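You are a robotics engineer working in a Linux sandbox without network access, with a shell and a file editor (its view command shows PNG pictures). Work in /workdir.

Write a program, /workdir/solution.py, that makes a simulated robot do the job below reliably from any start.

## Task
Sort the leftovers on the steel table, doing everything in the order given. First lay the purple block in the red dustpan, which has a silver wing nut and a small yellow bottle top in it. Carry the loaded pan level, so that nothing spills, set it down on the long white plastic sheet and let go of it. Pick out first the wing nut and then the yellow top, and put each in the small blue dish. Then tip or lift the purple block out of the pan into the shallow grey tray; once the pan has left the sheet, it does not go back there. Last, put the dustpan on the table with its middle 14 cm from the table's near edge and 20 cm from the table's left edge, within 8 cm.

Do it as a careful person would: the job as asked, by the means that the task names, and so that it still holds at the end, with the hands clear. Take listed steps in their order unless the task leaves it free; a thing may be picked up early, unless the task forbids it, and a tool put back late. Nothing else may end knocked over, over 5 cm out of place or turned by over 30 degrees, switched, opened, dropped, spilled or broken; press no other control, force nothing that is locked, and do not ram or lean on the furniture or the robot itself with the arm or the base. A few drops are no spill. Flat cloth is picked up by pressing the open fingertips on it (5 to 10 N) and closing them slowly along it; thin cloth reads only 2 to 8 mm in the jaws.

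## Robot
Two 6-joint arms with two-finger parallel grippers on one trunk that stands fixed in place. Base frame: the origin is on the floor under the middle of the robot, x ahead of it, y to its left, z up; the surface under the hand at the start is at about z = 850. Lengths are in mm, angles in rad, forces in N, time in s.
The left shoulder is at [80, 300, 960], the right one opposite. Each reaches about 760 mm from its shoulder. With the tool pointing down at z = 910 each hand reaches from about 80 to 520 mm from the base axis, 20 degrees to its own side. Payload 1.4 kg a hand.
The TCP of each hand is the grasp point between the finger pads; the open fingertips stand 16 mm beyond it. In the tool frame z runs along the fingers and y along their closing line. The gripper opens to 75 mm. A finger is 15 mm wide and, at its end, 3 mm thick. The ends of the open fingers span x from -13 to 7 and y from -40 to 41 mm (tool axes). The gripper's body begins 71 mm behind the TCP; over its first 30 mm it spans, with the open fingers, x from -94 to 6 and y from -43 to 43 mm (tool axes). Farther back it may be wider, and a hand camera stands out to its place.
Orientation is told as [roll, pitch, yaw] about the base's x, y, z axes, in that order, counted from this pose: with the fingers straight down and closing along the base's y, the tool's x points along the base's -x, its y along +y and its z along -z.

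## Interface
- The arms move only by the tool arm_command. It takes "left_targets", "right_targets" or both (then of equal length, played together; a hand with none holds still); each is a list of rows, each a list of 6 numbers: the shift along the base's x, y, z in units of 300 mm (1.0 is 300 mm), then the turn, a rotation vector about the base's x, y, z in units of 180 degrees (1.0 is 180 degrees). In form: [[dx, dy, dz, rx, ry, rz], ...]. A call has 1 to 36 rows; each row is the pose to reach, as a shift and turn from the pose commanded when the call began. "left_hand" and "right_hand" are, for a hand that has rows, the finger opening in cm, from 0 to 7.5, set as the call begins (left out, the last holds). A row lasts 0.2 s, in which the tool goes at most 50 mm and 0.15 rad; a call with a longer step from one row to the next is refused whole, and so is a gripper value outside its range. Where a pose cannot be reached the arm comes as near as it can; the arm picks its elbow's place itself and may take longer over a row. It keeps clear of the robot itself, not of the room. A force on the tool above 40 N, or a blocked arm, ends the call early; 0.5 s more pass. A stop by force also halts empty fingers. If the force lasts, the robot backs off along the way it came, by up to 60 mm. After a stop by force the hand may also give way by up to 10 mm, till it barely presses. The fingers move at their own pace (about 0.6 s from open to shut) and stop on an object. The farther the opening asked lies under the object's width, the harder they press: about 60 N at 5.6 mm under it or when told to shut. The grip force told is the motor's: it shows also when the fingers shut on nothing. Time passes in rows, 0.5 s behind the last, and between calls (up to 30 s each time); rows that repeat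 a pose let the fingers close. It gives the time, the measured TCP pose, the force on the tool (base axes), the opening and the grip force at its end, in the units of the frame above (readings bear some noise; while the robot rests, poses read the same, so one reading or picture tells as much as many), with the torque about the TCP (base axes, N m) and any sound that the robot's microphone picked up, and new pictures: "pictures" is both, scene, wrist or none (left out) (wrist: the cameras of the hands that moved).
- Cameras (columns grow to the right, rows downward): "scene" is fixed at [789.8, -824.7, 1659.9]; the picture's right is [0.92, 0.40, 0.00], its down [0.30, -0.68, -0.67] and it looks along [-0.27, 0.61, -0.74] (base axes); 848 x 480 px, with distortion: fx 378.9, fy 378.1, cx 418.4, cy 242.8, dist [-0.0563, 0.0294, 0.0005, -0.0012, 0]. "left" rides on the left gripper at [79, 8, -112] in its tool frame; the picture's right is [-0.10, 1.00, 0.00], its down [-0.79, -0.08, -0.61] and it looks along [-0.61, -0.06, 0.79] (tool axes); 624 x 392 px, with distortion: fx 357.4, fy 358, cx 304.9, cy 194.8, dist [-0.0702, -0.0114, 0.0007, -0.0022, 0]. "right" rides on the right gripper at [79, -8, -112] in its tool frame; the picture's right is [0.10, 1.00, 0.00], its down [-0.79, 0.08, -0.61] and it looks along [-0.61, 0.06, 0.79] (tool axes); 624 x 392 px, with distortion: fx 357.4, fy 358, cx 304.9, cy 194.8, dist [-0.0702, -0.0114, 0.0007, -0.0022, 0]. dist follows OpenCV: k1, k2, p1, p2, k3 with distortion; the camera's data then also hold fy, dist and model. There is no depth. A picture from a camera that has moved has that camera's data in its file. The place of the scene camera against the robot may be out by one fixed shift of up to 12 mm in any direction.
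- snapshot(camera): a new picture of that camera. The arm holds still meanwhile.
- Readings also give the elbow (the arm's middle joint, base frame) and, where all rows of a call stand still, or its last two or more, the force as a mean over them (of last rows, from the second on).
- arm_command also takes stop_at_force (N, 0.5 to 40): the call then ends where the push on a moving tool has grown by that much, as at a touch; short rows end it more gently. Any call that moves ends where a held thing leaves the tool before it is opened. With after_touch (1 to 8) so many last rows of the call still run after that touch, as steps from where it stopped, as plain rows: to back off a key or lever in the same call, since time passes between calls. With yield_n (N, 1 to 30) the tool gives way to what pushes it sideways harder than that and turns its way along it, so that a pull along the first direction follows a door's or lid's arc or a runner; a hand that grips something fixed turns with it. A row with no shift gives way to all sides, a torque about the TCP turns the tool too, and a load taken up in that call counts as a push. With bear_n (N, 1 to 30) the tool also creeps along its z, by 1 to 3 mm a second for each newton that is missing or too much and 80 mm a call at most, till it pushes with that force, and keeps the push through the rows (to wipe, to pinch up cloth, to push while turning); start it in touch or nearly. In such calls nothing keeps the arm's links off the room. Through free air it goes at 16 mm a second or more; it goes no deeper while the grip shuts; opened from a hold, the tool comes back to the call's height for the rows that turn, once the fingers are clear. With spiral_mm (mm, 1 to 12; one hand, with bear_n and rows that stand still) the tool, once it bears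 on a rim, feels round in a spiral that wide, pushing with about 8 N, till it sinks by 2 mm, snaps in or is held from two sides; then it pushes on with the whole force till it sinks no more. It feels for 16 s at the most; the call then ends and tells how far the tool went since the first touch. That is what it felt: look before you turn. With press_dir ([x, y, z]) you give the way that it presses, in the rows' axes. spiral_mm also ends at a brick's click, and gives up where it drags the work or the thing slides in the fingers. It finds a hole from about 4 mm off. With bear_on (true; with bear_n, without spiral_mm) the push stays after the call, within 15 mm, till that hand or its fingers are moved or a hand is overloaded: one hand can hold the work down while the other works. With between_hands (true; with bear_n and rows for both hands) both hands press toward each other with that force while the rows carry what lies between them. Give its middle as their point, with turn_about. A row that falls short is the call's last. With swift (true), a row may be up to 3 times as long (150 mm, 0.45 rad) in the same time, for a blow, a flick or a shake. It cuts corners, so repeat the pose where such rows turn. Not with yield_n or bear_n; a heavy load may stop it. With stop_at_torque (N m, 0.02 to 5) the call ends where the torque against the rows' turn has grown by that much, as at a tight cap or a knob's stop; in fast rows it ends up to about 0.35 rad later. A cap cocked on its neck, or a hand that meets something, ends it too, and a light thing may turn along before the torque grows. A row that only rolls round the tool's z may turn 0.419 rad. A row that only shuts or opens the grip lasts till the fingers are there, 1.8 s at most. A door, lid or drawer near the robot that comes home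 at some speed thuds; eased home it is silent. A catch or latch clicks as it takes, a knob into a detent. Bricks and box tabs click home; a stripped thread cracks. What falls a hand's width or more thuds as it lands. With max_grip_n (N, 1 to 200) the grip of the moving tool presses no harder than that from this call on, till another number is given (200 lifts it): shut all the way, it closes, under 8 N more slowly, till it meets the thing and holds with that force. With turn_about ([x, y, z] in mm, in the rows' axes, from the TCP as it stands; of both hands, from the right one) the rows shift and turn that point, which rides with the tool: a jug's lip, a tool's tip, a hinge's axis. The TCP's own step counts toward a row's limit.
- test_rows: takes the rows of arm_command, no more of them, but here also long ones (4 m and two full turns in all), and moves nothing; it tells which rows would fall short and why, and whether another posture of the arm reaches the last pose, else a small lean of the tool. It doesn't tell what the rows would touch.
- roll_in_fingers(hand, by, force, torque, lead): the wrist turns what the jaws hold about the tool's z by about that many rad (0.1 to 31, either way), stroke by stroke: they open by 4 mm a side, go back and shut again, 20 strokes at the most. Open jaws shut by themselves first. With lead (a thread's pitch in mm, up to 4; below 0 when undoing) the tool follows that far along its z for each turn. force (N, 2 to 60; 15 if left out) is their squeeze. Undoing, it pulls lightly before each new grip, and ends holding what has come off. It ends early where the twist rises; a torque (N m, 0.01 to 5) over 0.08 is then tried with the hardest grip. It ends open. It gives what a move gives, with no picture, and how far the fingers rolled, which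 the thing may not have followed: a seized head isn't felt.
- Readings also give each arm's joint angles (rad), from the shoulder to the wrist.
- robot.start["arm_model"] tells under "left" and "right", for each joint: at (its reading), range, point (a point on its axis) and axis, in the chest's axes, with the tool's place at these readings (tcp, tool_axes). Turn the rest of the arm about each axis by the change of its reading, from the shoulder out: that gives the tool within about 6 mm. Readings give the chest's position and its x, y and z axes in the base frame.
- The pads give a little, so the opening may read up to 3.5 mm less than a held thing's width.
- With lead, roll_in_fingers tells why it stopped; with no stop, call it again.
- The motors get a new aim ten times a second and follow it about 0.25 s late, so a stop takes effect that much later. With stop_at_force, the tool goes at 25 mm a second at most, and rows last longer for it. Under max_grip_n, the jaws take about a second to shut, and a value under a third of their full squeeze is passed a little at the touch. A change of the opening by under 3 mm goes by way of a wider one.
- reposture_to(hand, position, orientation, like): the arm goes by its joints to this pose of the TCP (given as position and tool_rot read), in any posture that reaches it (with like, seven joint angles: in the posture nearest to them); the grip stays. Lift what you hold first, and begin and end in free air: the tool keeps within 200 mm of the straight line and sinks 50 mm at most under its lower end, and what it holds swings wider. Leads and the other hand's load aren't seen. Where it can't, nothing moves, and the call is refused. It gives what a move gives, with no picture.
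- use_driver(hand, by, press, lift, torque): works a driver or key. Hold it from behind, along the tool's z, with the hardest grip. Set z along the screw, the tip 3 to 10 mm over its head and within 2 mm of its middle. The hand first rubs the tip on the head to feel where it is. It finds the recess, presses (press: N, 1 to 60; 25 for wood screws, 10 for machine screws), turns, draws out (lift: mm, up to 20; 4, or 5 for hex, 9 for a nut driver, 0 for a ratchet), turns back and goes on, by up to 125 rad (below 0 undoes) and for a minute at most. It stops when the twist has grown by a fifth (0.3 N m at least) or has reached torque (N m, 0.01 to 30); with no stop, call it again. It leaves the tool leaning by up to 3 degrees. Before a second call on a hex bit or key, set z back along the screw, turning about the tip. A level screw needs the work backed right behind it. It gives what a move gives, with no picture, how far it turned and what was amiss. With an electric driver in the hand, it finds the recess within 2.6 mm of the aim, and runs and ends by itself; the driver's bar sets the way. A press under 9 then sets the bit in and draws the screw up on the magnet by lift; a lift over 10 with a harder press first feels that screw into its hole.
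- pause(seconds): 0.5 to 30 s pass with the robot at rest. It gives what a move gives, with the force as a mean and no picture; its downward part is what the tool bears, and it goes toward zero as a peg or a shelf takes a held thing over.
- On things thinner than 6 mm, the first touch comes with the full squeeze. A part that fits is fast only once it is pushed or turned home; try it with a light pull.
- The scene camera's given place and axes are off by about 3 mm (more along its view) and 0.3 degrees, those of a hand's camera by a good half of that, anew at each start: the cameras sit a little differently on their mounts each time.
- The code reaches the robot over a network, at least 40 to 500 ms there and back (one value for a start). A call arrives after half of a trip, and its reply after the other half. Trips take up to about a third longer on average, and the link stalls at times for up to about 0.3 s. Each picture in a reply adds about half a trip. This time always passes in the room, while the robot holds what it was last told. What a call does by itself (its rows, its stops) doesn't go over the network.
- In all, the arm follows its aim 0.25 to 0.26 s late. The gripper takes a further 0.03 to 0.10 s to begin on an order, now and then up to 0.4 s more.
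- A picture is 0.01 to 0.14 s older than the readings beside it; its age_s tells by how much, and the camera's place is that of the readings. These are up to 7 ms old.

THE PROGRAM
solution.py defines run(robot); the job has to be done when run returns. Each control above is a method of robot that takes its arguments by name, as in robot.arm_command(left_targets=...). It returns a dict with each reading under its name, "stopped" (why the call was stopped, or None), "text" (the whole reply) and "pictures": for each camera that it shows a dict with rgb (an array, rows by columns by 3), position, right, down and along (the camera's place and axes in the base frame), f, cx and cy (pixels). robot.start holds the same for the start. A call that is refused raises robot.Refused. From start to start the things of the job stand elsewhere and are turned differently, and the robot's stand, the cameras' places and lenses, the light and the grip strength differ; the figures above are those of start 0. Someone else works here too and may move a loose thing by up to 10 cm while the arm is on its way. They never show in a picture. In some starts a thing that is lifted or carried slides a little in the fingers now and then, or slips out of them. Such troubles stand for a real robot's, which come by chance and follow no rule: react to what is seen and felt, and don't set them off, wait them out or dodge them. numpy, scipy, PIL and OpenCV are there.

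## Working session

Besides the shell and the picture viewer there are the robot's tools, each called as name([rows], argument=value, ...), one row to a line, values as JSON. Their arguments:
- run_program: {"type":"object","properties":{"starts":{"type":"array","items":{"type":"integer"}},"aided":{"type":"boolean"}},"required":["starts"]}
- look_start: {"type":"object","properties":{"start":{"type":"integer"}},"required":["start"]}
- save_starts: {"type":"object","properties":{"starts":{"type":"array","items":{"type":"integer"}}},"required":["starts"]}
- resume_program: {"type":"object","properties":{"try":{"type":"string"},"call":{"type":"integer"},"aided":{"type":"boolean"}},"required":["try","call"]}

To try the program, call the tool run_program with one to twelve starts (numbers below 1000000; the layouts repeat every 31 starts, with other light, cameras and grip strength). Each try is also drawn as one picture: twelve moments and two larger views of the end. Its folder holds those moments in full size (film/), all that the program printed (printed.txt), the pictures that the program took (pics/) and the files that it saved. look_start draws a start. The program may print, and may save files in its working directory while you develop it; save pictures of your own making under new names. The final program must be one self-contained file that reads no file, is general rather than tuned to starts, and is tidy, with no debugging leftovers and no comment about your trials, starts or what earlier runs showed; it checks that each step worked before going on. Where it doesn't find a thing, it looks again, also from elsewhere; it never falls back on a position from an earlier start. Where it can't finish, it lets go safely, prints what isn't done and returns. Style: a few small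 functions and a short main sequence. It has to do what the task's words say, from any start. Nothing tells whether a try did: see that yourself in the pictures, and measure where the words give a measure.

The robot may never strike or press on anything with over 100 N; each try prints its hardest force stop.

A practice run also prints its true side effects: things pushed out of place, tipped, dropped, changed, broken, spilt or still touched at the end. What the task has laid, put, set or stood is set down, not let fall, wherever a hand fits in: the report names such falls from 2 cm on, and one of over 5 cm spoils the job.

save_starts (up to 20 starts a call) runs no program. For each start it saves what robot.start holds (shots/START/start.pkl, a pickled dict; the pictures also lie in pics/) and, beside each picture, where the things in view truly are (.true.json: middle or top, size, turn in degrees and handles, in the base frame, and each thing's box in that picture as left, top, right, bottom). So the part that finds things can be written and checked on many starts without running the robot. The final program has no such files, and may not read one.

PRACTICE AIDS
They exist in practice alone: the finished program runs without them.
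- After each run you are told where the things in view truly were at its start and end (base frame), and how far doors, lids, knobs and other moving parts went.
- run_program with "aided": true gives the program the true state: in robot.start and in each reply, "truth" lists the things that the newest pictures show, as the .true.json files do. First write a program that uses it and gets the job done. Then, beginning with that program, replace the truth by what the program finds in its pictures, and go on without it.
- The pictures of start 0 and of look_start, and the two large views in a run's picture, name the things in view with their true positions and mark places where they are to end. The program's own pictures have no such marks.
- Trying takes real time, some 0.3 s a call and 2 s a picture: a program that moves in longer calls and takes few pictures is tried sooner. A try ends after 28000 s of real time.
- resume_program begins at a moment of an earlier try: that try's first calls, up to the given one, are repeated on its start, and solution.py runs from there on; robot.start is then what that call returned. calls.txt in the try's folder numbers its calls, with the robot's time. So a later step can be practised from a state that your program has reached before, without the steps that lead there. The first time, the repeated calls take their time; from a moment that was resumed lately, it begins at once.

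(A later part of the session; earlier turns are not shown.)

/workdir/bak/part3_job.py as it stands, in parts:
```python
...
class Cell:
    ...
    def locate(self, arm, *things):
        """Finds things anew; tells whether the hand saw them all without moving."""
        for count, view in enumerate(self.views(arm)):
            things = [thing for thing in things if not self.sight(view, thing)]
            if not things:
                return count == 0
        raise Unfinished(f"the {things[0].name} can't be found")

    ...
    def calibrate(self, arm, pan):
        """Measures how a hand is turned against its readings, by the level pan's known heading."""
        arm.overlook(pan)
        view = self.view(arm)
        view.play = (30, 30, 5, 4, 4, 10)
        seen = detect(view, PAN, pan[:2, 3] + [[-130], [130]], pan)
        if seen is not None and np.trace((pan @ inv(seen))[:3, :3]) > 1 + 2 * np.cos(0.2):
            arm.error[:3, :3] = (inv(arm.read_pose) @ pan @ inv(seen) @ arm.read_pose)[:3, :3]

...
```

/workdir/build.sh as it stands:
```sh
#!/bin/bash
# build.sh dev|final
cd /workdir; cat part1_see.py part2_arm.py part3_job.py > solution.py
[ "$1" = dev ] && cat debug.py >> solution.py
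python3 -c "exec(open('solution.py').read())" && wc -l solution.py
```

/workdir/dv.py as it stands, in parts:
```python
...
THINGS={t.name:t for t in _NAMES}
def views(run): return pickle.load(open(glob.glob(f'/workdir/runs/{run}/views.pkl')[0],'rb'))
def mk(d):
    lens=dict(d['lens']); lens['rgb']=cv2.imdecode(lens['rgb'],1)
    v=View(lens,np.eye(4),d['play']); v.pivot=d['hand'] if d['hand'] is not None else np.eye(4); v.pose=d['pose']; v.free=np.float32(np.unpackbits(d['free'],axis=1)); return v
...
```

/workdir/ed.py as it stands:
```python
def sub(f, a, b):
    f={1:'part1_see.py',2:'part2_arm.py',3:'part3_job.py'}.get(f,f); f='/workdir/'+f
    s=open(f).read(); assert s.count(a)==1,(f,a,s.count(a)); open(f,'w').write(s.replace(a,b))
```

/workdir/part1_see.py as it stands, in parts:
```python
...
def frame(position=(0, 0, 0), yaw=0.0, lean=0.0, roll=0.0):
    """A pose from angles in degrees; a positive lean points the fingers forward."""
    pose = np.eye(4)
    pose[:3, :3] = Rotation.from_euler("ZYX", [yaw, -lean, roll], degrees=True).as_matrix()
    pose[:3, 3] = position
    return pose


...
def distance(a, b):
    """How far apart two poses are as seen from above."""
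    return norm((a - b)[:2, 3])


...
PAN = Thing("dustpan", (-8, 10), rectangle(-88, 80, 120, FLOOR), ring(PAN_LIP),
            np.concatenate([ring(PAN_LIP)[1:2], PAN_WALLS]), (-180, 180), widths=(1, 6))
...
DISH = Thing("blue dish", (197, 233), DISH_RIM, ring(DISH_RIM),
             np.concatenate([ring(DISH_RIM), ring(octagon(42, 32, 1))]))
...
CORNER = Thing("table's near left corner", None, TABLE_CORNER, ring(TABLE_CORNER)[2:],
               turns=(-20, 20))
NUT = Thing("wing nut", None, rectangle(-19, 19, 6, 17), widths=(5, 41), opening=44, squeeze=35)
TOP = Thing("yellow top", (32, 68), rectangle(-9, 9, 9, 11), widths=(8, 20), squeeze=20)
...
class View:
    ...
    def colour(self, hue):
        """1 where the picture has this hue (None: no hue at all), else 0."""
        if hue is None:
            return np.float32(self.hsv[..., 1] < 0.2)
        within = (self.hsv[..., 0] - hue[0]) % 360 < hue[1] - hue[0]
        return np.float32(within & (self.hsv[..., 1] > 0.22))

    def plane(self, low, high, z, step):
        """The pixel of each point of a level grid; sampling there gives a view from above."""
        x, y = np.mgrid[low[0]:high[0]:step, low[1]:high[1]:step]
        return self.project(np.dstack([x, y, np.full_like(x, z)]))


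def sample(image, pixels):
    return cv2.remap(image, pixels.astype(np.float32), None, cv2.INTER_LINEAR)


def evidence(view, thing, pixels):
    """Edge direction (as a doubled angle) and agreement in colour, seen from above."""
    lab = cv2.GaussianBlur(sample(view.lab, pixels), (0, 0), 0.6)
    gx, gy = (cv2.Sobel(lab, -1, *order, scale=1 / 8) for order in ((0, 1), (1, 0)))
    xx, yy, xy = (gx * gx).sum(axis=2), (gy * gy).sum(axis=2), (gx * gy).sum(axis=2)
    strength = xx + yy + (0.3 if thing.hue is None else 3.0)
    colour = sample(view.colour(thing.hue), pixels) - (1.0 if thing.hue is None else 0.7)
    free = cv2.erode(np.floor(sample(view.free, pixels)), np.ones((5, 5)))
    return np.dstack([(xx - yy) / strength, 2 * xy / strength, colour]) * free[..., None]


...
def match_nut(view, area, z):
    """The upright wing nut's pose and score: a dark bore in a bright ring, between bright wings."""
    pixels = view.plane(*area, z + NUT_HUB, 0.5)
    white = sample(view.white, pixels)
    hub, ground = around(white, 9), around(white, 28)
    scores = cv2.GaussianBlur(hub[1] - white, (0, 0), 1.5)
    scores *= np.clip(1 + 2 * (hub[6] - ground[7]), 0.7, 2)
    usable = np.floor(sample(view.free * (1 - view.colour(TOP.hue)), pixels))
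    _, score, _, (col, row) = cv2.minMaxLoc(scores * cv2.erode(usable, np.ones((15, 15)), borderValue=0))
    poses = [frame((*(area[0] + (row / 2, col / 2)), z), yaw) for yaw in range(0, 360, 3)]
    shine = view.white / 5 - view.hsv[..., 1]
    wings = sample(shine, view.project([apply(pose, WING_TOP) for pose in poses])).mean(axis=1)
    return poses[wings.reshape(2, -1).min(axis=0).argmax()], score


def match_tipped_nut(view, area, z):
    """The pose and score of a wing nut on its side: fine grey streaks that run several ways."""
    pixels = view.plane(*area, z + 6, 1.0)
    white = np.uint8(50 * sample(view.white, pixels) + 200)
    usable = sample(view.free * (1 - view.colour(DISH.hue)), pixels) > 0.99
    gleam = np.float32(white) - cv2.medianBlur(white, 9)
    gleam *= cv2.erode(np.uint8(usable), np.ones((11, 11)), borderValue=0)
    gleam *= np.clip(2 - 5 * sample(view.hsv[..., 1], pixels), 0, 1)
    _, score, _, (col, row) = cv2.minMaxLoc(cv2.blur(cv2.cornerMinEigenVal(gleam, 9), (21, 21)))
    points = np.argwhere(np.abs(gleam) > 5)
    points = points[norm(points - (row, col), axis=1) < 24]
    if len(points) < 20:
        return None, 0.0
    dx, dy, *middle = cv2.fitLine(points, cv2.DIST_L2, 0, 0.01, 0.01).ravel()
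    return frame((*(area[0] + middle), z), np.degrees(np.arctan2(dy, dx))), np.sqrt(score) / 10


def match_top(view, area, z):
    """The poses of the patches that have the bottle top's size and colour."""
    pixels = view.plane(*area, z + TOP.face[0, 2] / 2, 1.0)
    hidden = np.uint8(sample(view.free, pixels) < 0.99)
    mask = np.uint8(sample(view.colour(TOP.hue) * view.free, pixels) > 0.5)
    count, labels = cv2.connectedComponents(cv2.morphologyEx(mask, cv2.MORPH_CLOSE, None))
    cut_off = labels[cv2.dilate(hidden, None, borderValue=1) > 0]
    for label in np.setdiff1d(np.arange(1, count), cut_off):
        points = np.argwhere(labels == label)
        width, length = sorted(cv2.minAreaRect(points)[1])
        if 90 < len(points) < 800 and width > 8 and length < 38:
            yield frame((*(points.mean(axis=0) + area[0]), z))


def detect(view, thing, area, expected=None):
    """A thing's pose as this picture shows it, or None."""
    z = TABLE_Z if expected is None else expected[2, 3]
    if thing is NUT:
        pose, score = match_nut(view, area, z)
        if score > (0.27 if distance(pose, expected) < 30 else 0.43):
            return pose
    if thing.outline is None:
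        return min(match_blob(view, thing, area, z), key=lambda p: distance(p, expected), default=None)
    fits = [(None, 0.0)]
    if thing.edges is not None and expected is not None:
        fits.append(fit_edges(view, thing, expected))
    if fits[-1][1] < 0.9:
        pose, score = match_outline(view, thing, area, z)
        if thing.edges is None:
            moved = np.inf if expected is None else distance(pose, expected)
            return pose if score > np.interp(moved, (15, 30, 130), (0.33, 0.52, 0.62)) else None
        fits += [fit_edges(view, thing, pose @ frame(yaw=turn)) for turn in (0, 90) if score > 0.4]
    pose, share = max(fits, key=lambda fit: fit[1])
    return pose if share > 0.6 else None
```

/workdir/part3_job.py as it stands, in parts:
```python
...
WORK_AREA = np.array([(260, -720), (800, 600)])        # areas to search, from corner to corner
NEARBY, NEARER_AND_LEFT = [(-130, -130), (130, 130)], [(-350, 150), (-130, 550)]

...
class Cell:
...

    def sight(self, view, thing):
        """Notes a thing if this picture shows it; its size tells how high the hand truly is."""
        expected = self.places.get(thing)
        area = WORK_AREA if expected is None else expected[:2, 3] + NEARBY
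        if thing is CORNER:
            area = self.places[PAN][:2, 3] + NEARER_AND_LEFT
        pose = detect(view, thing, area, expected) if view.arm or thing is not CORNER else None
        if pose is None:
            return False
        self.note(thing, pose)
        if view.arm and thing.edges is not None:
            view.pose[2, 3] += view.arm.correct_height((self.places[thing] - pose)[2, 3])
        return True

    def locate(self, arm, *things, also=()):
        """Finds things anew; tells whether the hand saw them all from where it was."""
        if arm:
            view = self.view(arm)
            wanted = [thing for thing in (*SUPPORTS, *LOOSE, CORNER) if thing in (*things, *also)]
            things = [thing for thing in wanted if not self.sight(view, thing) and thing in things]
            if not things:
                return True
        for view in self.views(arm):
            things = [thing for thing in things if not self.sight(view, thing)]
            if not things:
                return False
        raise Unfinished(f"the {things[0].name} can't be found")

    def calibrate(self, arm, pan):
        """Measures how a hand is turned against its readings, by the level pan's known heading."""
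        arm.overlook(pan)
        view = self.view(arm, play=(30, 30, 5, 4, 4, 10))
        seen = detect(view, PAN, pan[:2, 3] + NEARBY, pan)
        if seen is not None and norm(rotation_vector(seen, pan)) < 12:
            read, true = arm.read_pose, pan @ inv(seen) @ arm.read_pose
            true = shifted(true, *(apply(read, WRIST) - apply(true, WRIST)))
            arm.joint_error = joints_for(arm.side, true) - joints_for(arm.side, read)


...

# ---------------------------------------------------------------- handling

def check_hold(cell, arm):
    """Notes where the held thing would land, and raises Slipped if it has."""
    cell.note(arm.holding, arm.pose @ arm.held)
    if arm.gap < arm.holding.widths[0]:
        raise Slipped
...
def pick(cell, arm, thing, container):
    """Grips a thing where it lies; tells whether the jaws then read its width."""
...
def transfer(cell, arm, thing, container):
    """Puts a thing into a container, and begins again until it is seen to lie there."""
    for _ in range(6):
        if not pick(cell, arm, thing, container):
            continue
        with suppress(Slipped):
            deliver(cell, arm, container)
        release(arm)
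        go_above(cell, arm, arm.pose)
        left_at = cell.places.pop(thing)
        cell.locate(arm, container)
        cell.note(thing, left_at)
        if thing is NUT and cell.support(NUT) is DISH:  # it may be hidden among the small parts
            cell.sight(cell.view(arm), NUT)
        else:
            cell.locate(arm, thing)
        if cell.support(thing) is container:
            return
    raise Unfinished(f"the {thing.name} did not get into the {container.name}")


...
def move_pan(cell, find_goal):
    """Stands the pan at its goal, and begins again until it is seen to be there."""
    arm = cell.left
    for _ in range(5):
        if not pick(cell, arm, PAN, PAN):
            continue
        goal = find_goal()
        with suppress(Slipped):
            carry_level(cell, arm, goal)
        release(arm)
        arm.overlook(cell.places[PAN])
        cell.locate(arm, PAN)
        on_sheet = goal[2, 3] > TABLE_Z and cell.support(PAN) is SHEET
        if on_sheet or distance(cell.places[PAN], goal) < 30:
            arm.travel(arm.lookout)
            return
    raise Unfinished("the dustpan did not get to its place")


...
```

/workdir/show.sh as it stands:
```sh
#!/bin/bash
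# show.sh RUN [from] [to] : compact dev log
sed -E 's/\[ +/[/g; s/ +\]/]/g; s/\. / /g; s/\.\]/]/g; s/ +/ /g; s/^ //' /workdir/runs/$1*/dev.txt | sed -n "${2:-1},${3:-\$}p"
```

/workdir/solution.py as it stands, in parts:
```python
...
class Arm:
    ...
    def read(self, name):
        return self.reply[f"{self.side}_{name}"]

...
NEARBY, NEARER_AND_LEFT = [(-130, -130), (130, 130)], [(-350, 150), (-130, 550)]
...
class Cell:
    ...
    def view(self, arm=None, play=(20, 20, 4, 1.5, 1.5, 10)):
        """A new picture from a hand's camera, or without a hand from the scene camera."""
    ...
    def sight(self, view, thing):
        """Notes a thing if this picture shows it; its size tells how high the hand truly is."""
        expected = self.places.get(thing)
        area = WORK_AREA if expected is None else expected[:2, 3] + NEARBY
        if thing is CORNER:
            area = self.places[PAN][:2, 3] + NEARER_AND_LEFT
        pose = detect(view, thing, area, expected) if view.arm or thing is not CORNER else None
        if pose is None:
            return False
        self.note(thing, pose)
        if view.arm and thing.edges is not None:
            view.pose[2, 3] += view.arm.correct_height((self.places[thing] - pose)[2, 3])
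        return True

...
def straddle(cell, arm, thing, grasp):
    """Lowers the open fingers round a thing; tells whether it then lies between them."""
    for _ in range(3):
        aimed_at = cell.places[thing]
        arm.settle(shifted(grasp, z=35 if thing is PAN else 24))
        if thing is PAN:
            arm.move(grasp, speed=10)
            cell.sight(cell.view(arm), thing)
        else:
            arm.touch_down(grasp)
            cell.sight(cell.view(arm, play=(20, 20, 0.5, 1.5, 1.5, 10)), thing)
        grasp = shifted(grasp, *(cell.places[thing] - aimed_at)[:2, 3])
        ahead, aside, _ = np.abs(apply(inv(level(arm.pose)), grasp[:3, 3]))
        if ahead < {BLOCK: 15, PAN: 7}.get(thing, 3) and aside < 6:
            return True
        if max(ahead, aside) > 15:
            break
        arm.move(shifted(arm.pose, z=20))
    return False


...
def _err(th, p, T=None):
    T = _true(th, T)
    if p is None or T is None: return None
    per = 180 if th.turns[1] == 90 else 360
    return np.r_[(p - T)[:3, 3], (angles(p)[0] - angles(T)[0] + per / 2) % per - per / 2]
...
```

```bash
cd /workdir && python3 - <<'EOF'
from ed import sub
s=open('part1_see.py').read()
a=s.index('def match_tipped_nut'); b=s.index('def match_top(')
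new='''def match_tipped_nut(view, area, z):
    """The pose and score of a wing nut on its side: fine grey highlights that run several ways."""
    pixels = view.plane(*area, z + 6, 1.0)
    white = np.uint8(200 * sample(np.exp(view.white), pixels))
    usable = np.floor(sample(view.free * (1 - view.colour(DISH.hue)), pixels))
    gleam = np.clip(np.float32(white) - cv2.medianBlur(white, 7) - 2, 0, 10)
    gleam *= shrunk(usable, 5) * np.clip(2 - 5 * sample(view.hsv[..., 1], pixels), 0, 1)
    _, score, _, (col, row) = cv2.minMaxLoc(cv2.blur(cv2.cornerMinEigenVal(gleam, 17), (21, 21)))
    points = np.vstack([np.argwhere(cv2.dilate(gleam, None) > 1), (row, col)])
    points = points[norm(points - (row, col), axis=1) < 24]
    dx, dy, *middle = cv2.fitLine(points, cv2.DIST_L2, 0, 0.01, 0.01).ravel()
    return frame((*(area[0] + middle), z), np.degrees(np.arctan2(dy, dx))), score


'''
s=s[:a]+new+s[b:]
a=s.index('    if thing is NUT:\n        pose, score = match_nut'); b=s.index('    fits = [(None, 0.0)]')
new='''    if thing is NUT:
        for match, limits in ((match_nut, (0.27, 0.43, 0.43)), (match_tipped_nut, (2.2, 2.5, 5))):
            pose, score = match(view, area, z)
            if score > np.interp(distance(pose, expected), (28, 32, 80), limits):
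                return pose
        return None
    if thing is TOP:
        return min(match_top(view, area, z), key=lambda top: distance(top, expected), default=None)
'''
s=s[:a]+new+s[b:]
open('part1_see.py','w').write(s)
sub(1,'scores * cv2.erode(usable, np.ones((15, 15)), borderValue=0))','scores * shrunk(usable, 7))')
sub(1,'free = cv2.erode(np.floor(sample(view.free, pixels)), np.ones((5, 5)))','free = shrunk(np.floor(sample(view.free, pixels)), 2)')
sub(1,'''def evidence(''','''def shrunk(mask, margin):
    return cv2.erode(np.floor(mask), None, iterations=margin, borderValue=0)


def evidence(''')
sub(1,'shrunk(np.floor(sample(view.free, pixels)), 2)','shrunk(sample(view.free, pixels), 2)')
sub(1,'np.floor(sample(view.free * (1 - view.colour(DISH.hue)), pixels))','sample(view.free * (1 - view.colour(DISH.hue)), pixels)')
sub(1,'np.floor(sample(view.free * (1 - view.colour(TOP.hue)), pixels))','sample(view.free * (1 - view.colour(TOP.hue)), pixels)')
sub(1,'''    hidden = np.uint8(sample(view.free, pixels) < 0.99)
''','')
sub(1,'labels[cv2.dilate(hidden, None, borderValue=1) > 0]','labels[shrunk(sample(view.free, pixels), 1) < 1]')
sub(3,'''        if thing is CORNER:
            area = self.places[PAN][:2, 3] + NEARER_AND_LEFT
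''','''        if thing is CORNER:
            area = self.places[PAN][:2, 3] + NEARER_AND_LEFT
        elif CORNER in self.places:
            area = np.maximum(area, (self.places[CORNER][0, 3] + 5, -np.inf))
''')
sub(3,'''    for _ in range(3):
        aimed_at''','''    for slack in (0, 1, 3):
        aimed_at''')
sub(3,'.get(thing, 3) and aside < 6:','.get(thing, 3) + slack and aside < 6 + slack:')
EOF
./build.sh dev && python3 mock.py 4 0.2 && python3 - <<'EOF'
from dv import *; from dv import _true,_err
E=[]
for run in ('017_start11','017_start26','018_start13'):
  for d in views(run):
    for (n,a,p),pose in zip(d['det'],d.get('poses',[])):
        if n in('yellow top','wing nut'):
            v=mk(d); v.pose=pose; q=detect(v,THINGS[n],*a)
            if (p is None)!=(q is None) or (p is not None and distance(p,q)>1.5): print(run,d['cam'],n,_err(THINGS[n],p,d['truth']),_err(THINGS[n],q,d['truth']))
EOF
echo "DROP = [(NUT,-112,-60),(NUT,-100,-165),(NUT,-60,-60),(TOP,-112,-30),(TOP,-100,-160)]" >> solution.py
```

```text
1075 solution.py
0 ok 162; 1 ok 172; 2 ok 172; 3 ok 199; 017_start11 left wing nut [-61.3  81.7   0.  -34.6] None
017_start11 right wing nut [  7.5  -0.5   5.  -22.9] [ 15.7  -0.9   5.  -24.5]
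017_start11 right wing nut [  2.3  -3.8   5.  -16.2] [  7.3  -3.7   5.  -11.5]
017_start11 right wing nut [-14.   -8.9   5.  -15.3] [-10.4  -8.5   5.  -18.2]
017_start11 right wing nut [  1.9  -3.8   5.  -12.1] [ 5.7 -3.4  5.  -9.6]
017_start11 right wing nut [-15.1 -10.1   5.  -18.5] [ -9.6  -7.9   5.  -13.7]
017_start11 right wing nut [  1.2  -3.9   5.  -13.8] [  5.4  -3.6   5.  -12.2]
017_start11 right wing nut [  2.4  -3.    5.  -13.5] [ 6.7 -2.1  5.  -9.9]
017_start11 right wing nut [-14.6  -9.9   5.  -16.4] [-10.2  -8.1   5.  -15.4]
017_start11 right wing nut [ -0.3  -4.6   5.  -13.4] [ 4.3 -4.2  5.  -9.9]
018_start13 right wing nut None [ 7.4 -3.9  4.  -4.1]
018_start13 right wing nut None [ 3.2 -8.8  4.  -2. ]
018_start13 right wing nut None [-1.8 -9.9  4.  -8.2]
018_start13 right wing nut None [ 7.1 -5.8  4.   3.7]
```

run_program(starts=[17,13], aided=true)

```text
start 17: the program ran to its end; ended at 344 s after 182 calls; force stops 0; side effects: none; picture: runs/019_start17/film.png
truly, at the start (base frame, mm): purple acrylic block middle [498.0, 402.0, 856.0], turned 126.0 degrees; dustpan middle [548.0, 200.0, 882.0], turned 180.0 degrees; white acrylic offcut middle [500.0, -35.0, 851.0], turned 90.0 degrees; wing nut middle [510.0, 140.0, 863.0], turned 90.0 degrees; dish for end caps top [361.0, -233.0, 854.0], turned -83.0 degrees; yellow bottle top middle [510.0, 260.0, 859.0], turned 90.0 degrees; tray for cut strokes top [446.0, -458.0, 853.0], turned 78.0 degrees; bare back strip of the steel table top [445.0, -450.0, 850.0], turned 90.0 degrees; silicone end cap middle [377.0, -254.0, 857.0], turned -5.0 degrees; silicone end cap middle [351.0, -257.0, 857.0], turned 61.0 degrees; silicone end cap middle [374.0, -230.0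, 857.0], turned -66.0 degrees; silicone end cap middle [348.0, -234.0, 857.0], turned -40.0 degrees; silicone end cap middle [371.0, -207.0, 857.0], turned 22.0 degrees; silicone end cap middle [345.0, -210.0, 857.0], turned -68.0 degrees; length of soft neon flex middle [636.0, -361.0, 855.0]; solder reel middle [648.0, -656.0, 866.0], turned -80.0 degrees
truly, at the end (base frame, mm): purple acrylic block middle [478.0, -33.0, 863.0], turned 179.0 degrees; dustpan middle [540.0, -38.0, 885.0], turned 178.0 degrees; white acrylic offcut middle [500.0, -35.0, 851.0], turned 90.0 degrees; wing nut middle [463.0, -77.0, 862.0], turned 127.0 degrees; dish for end caps top [361.0, -233.0, 854.0], turned -83.0 degrees; yellow bottle top middle [504.0, 21.0, 862.0], turned 88.0 degrees; tray for cut strokes top [446.0, -458.0, 853.0], turned 78.0 degrees; bare back strip of the steel table top [445.0, -450.0, 850.0], turned 90.0 degrees; silicone end cap middle [351.0, -257.0, 857.0], turned 61.0 degrees; silicone end cap middle [348.0, -234.0, 857.0], turned -40.0 degrees; silicone end cap middle [377.0, -254.0, 857.0], turned -5.0 degrees; silicone end cap middle [345.0, -210.0, 857.0], turned -67.0 degrees; silicone end cap middle [374.0, -230.0, 857.0], turned -66.0 degrees; silicone end cap middle [371.0, -207.0, 857.0], turned 22.0 degrees; length of soft neon flex middle [636.0, -361.0, 855.0]
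Stopped: the wing nut can't be found. Not done: put the wing nut in the dish; put the yellow top in the dish; lift the block into the tray; put the pan in its place.

start 13: the program ran to its end; ended at 400 s after 207 calls; force stops 0; side effects: none; picture: runs/019_start13/film.png
truly, at the start (base frame, mm): purple acrylic block middle [504.0, 324.0, 856.0], turned -15.0 degrees; dustpan middle [598.0, 150.0, 882.0], turned 180.0 degrees; white acrylic offcut middle [550.0, -85.0, 851.0], turned 90.0 degrees; wing nut middle [560.0, 90.0, 863.0], turned 90.0 degrees; dish for end caps top [407.0, -398.0, 854.0], turned -108.0 degrees; yellow bottle top middle [560.0, 210.0, 859.0], turned 90.0 degrees; tray for cut strokes top [570.0, -380.0, 853.0], turned -180.0 degrees; bare back strip of the steel table top [495.0, -500.0, 850.0], turned 90.0 degrees; silicone end cap middle [402.0, -370.0, 857.0], turned -92.0 degrees; silicone end cap middle [427.0, -378.0, 857.0], turned -3.0 degrees; silicone end cap middle [395.0, -393.0, 857.0], turned -65.0 degrees; silicone end cap middle [420.0, -401.0, 857.0], turned -91.0 degrees; silicone end cap middle [388.0, -416.0, 857.0], turned 36.0 degrees; silicone end cap middle [412.0, -424.0, 857.0], turned -30.0 degrees; length of soft neon flex middle [686.0, -411.0, 855.0]
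truly, at the end (base frame, mm): purple acrylic block middle [511.0, -106.0, 863.0], turned 0.0 degrees; dustpan middle [582.0, -106.0, 885.0], turned 180.0 degrees; white acrylic offcut middle [550.0, -85.0, 851.0], turned 90.0 degrees; wing nut middle [480.0, -158.0, 867.0], turned 178.0 degrees; dish for end caps top [407.0, -398.0, 854.0], turned -108.0 degrees; yellow bottle top middle [544.0, -45.0, 862.0], turned 90.0 degrees; tray for cut strokes top [570.0, -380.0, 853.0], turned 180.0 degrees; bare back strip of the steel table top [495.0, -500.0, 850.0], turned 90.0 degrees; silicone end cap middle [402.0, -370.0, 857.0], turned -92.0 degrees; silicone end cap middle [395.0, -393.0, 857.0], turned -65.0 degrees; silicone end cap middle [388.0, -416.0, 857.0], turned 36.0 degrees; silicone end cap middle [427.0, -378.0, 857.0], turned -3.0 degrees; silicone end cap middle [420.0, -401.0, 857.0], turned -91.0 degrees; silicone end cap middle [412.0, -424.0, 857.0], turned -30.0 degrees; length of soft neon flex middle [686.0, -411.0, 855.0]
Stopped: the wing nut did not get into the blue dish. Not done: put the wing nut in the dish; put the yellow top in the dish; lift the block into the tray; put the pan in its place.
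```

```bash
cd /workdir && for r in 019_start17 019_start13; do ./show.sh $r | sed -n '/DROP/,$p' | grep -E 'nut \[|r ing nut|DROP|PICK|grip 0' | sed 's/ing nut //; s/ 0 0\]/]/; s/ blue dish//' | cut -c1-70 | head -60 | paste -sd';'; echo; done
```

```text
DROP -112 -60;TRUE w[358 -98 858 116 114] 849.0;#91 r grip 0 -> 0.0 42.1;see v29 r [361 -96 854][-82] err [2.6 2.1 5 -18.2];PICK wblue dish;see v30 r [360 -95 854][-80] err [2 2.7 5 -15.7];see v31 r [361 -98 854][-89] err [3.5 0.2 5 -24.8];TRUE w[361 -95 860 100 95] 848.0;#104 r grip 0 -> 9.6 31.3;TRUE w[359 -97 894 99 94] 883.0;TRUE w[392 -86 895 100 94] 883.0;TRUE w[389 -220 897 99 94] 885.0;TRUE w[394 -198 896 99 94] 885.0;DROP -100 -165;TRUE w[423 -205 861 149 50] 840.0;#110 r grip 0 -> 0.0 42.6;see v33 r [420 -203 850][144] err [-3.2 2.4 -2 -5];PICK wblue dish;see v34 r [427 -204 850][-3] err [3.9 0.6 -2 28.3];see v35 r [434 -209 850][159] err [10.8 -4.4 -2 10];see v36 r [412 -201 850][159] err [-11.2 3.6 -2 10];PICK wblue dish;see v37 r [425 -201 850][2] err [2 3.5 -2 33.4];see v38 r [412 -202 850][129] err [-11.2 2.5 -2 -20];see v39 r [411 -205 850][144] err [-12.2 0 -2 -5];TRUE w[424 -208 862 177 48] 842.0;#137 r grip 0 -> 11.9 31.3;TRUE w[422 -208 903 178 48] 883.0;TRUE w[410 -222 905 177 48] 885.0;TRUE w[413 -90 903 177 49] 883.0;TRUE w[457 -96 905 178 49] 884.0;DROP -60 -60;TRUE w[463 -77 862 127 114] 853.0;#143 r grip 0 -> 0.0 42.3;see v42 r None err None;see v43 s [464 -75 858][-67] err [0.7 2.4 5 -14.3];PICK wblue dish;see v44 r [590 9 858][111] err [126.7 86.4 5 -16];see v45 r None err None;see v48 r None err None;see v51 r None err None;see v54 r None err None;see v57 r None err None;see v60 r None err None

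DROP -112 -60;TRUE w[399 -166 858 101 114] 849.0;#80 r grip 0 -> 0.0 42.1;see v28 r [405 -170 854][-88] err [6 -4.3 5 -9.1];PICK wblue dish;see v29 r [408 -159 854][72] err [8.6 6.7 5 -29];see v30 r [404 -164 854][-81] err [5.3 2.2 5 -2.2];see v31 r [405 -167 854][-88] err [5.9 -1.1 5 -9.2];see v32 r [406 -172 854][85] err [7 -5.7 5 -15.7];see v33 r [406 -172 854][88] err [6.9 -6.3 5 -13.4];TRUE w[404 -166 859 114 95] 852.0;#101 r grip 0 -> 11.0 35.4;TRUE w[403 -167 895 113 94] 888.0;TRUE w[431 -156 898 114 94] 891.0;TRUE w[430 -294 895 113 95] 887.0;TRUE w[438 -271 897 113 95] 890.0;DROP -100 -165;TRUE w[432 -273 855 112 114] 846.0;#107 r grip 0 -> 0.0 41.3;see v36 r [431 -279 850][93] err [-1.4 -6.4 4 -19];PICK wblue dish;see v37 r [431 -280 850][129] err [-1.4 -6.9 4 17];see v38 r [416 -256 850][54] err [-15.9 17.1 4 -58];see v39 r [432 -278 850][-68] err [0.1 -4.5 4 0.4];see v40 r [441 -274 850][93] err [8.6 -0.5 4 -19];see v41 r [455 -242 850][37] err [23.2 31.5 4 -74.8];PICK wblue dish;see v42 r [437 -267 850][108] err [4.6 6 4 -4];see v43 r [433 -261 850][3] err [1.1 12 4 71];see v44 r [436 -269 850][72] err [4.1 4.5 4 -40];see v45 r [430 -279 850][147] err [-1.9 -5.5 4 35];see v46 r [421 -268 850][171] err [-11.4 5 4 59];see v47 r [430 -275 850][81] err [-2.4 -2 4 -31];see v48 r [421 -267 850][174] err [-10.9 6 4 62];PICK wblue dish;see v49 r [430 -278 850][114] err [-1.9 -4.5 4 2];see v50 r [433 -262 850][21] err [0.6 11.5 4 89];see v51 r [434 -278 850][-63] err [1.6 -5.3 4 4.6];see v52 r [431 -261 850][0] err [-0.9 12.2 4 68];TRUE w[434 -274 857 110 97] 845.0;see v53 r [436 -267 850][-8] err [1.9 6.8 2 61.9];TRUE w[432 -273 855 112 114] 846.0;TRUE w[432 -273 856 112 110] 845.0;see v54 r [424 -271 850][-1] err [-8.3 1.5 3 67];TRUE w[432 -273 855 112 114] 846.0;see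 v55 r [433 -274 850][-1] err [1.5 -1 4 66.7];PICK wblue dish;see v56 r [436 -267 850][72] err [4.1 5.5 4 -40];see v57 r [430 -278 850][153] err [-2.4 -5 4 41];see v58 r [436 -268 850][84] err [4.1 5 4 -28];see v59 r [432 -274 850][-71] err [-0.2 -1 4 -3];see v60 r [441 -279 850][87] err [9.1 -6 4 -25];see v61 r [440 -274 850][75] err [7.6 -1 4 -37];see v62 r [440 -274 850][75] err [7.6 -1 4 -37];TRUE w[431 -274 857 123 101] 848.0;#195 r grip 0 -> 11.3 33.7;TRUE w[429 -274 894 122 101] 885.0;TRUE w[435 -303 897 122 101] 888.0;TRUE w[433 -166 897 122 100] 888.0;TRUE w[478 -172 895 122 100] 887.0
```

```bash
cd /workdir && python3 - <<'EOF'
from dv import *; from dv import _true,_err
up=[]
for run in ('017_start6','017_start14','017_start19','017_start26','019_start17','019_start13'):
  o=[]
  for i,d in enumerate(views(run)):
    for (n,a,p),pose in zip(d['det'],d.get('poses',[])):
        if n=='wing nut' and p is not None:
            v=mk(d); v.pose=pose; z=a[1][2,3]; r=[m(v,a[0],z) for m in(match_nut,match_tipped_nut)]; t=d['truth']['wing nut']
            s=f"{i}:"+'/'.join(f"{sc:.2g},{norm(q[:2,3]-t['centre'][:2]):.0f}" for q,sc in r)
            (o if t.get('tilt',0)>20 else up).append(s)
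  print(run,*o)
print('UP',*up)
EOF
python3 dv.py 019_start17 42 44 019_start13 38 41
```

```text
017_start6 29:1.3,8/2,110 34:1.3,3/1.4,61 35:0.73,6/3,119 36:1.7,11/0.82,132
017_start14
017_start19
017_start26
019_start17 29:0.27,65/5.3,3 30:0.19,65/5.3,3 31:0.29,64/4.9,4 33:0.31,4/7.2,4 34:0.15,8/3.8,4 35:0.34,12/4.6,4 36:0.45,12/5.6,2 37:0.14,68/4.5,4 38:0.35,11/4,7 39:0.41,12/3.8,5 43:0.11,73/3.1,2 44:0.55,153/3.5,3
019_start13 28:0.22,79/6.3,7 29:0.35,11/4.6,6 30:0.14,2/7.6,6 31:0.29,47/5.1,6 32:0.29,51/6.3,9 33:0.33,52/5.6,9 36:0.29,7/7.3,5 37:0.31,7/8.1,4 38:0.3,23/4.9,3 39:0.21,7/8.8,5 40:0.4,9/5.9,3 41:0.23,8/3.2,39 42:0.54,8/8.9,4 43:0.34,12/4.9,4 44:0.29,6/8,7 45:0.34,6/8.3,3 46:0.34,12/6.9,4 47:0.47,3/8.7,2 48:0.42,12/7.5,3 49:0.33,5/8,5 50:0.34,12/5.4,4 51:0.25,8/9.2,6 52:0.29,12/5.9,5 53:0.21,13/3.4,7 54:0.27,6/5.3,8 55:0.26,7/5.3,2 56:0.29,7/8,5 57:0.35,5/9.4,1 58:0.36,7/7,5 59:0.16,17/2.8,1 60:0.42,11/5.2,4 61:0.33,8/5.5,4 62:0.3,8/4.8,4
UP 3:1.7,11/6.6,16 24:2.3,8/7.7,15 25:1.2,3/6.1,8 26:0.86,2/4.2,5 3:1.7,9/5.7,13 20:1.6,7/4.9,14 21:1.7,4/6.2,9 22:0.52,3/3.7,13 29:1.4,4/2.1,68 30:2.7,3/0.57,79 31:1.1,4/2.1,67 32:2.6,2/0.62,80 3:1.1,4/4.6,9 14:2.5,4/3.5,8 25:2.6,9/8.4,16 26:1.2,1/5,8 27:0.94,3/4.4,9 30:1.1,5/2.4,115 39:2.1,7/1.1,73 40:1.3,5/2,119 3:0.76,6/4.1,11 29:1.8,8/6.5,13 30:1.4,5/4.5,5 31:0.83,3/4.1,7 34:0.46,6/2.8,142 37:2.5,4/0.48,136 38:2.5,3/0.5,135 3:1,2/4.9,4 13:2.8,3/3.3,7 24:1.9,9/5.4,15 25:1.6,7/6.4,12 26:0.74,3/6.4,7 3:1.3,4/4.5,7 23:2.1,10/7.7,16 24:0.63,1/6.4,7 25:1.4,2/4.3,4 64:3.2,1/9.9,5
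```

View /tmp/a.png

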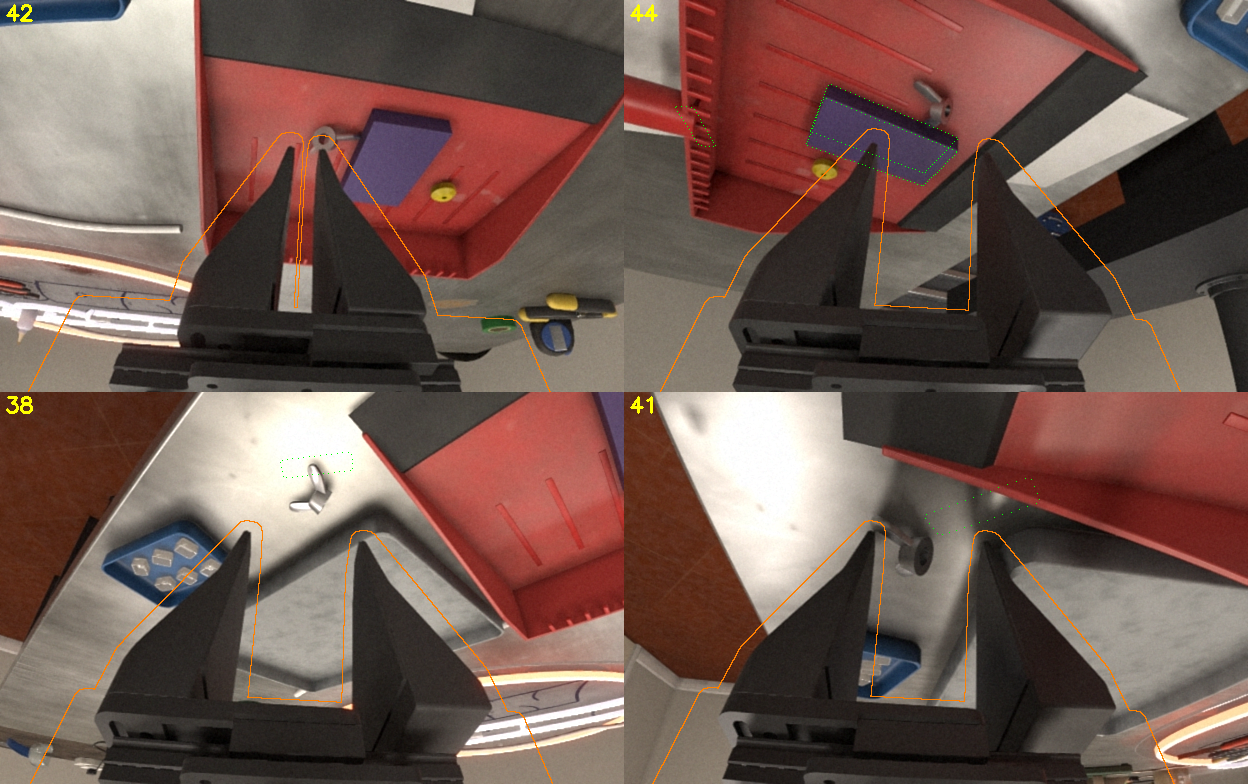

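```bash
cd /workdir && python3 - <<'EOF'
from ed import sub
s=open('part1_see.py').read()
a=s.index('        for match, limits in ((match_nut'); b=s.index('        return None\n    if thing is TOP')
s=s[:a]+'''        upright, tipped = match_nut(view, area, z), match_tipped_nut(view, area, z)
        for (pose, score), *limits in ((upright, 0.5, 0.7), (tipped, 2.2, 5), (upright, 0.27, 0.7)):
            if score > np.interp(distance(pose, expected), (25, 60), limits):
                return pose
'''+s[b:]
open('part1_see.py','w').write(s)
sub(3,'def sight(self, view, thing):','def sight(self, view, thing, reach=130):')
sub(3,'expected[:2, 3] + NEARBY','expected[:2, 3] + [[-reach], [reach]]')
sub(3,'seen = detect(view, PAN, pan[:2, 3] + NEARBY, pan)','seen = detect(view, PAN, pan[:2, 3] + [[-130], [130]], pan)')
sub(3,'NEARBY, NEARER_AND_LEFT = [(-130, -130), (130, 130)], [(-350, 150), (-130, 550)]','NEARER_AND_LEFT = np.array([(-350, 150), (-130, 550)])')
sub(3,'''        for view in self.views(arm):
            things = [thing for thing in things if not self.sight(view, thing)]''','''        for count, view in enumerate(self.views(arm)):
            things = [thing for thing in things if not self.sight(view, thing, 130 + 15 * count)]''')
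sub(3,'''    for _ in range(6):
        if not pick(cell, arm, thing, container):''','''    for _ in range(ATTEMPTS):
        if not pick(cell, arm, thing, container):''')
sub(3,'''    for _ in range(5):
        if not pick(cell, arm, PAN, PAN):''','''    for _ in range(ATTEMPTS):
        if not pick(cell, arm, PAN, PAN):''')
sub(3,'''handling

def check_hold''','''handling

ATTEMPTS = 10


def check_hold''')
EOF
./build.sh dev && python3 mock.py 4 0.2
```

```text
1078 solution.py
0 ok 162; 1 ok 172; 2 ok 172; 3 ok 199; 
```

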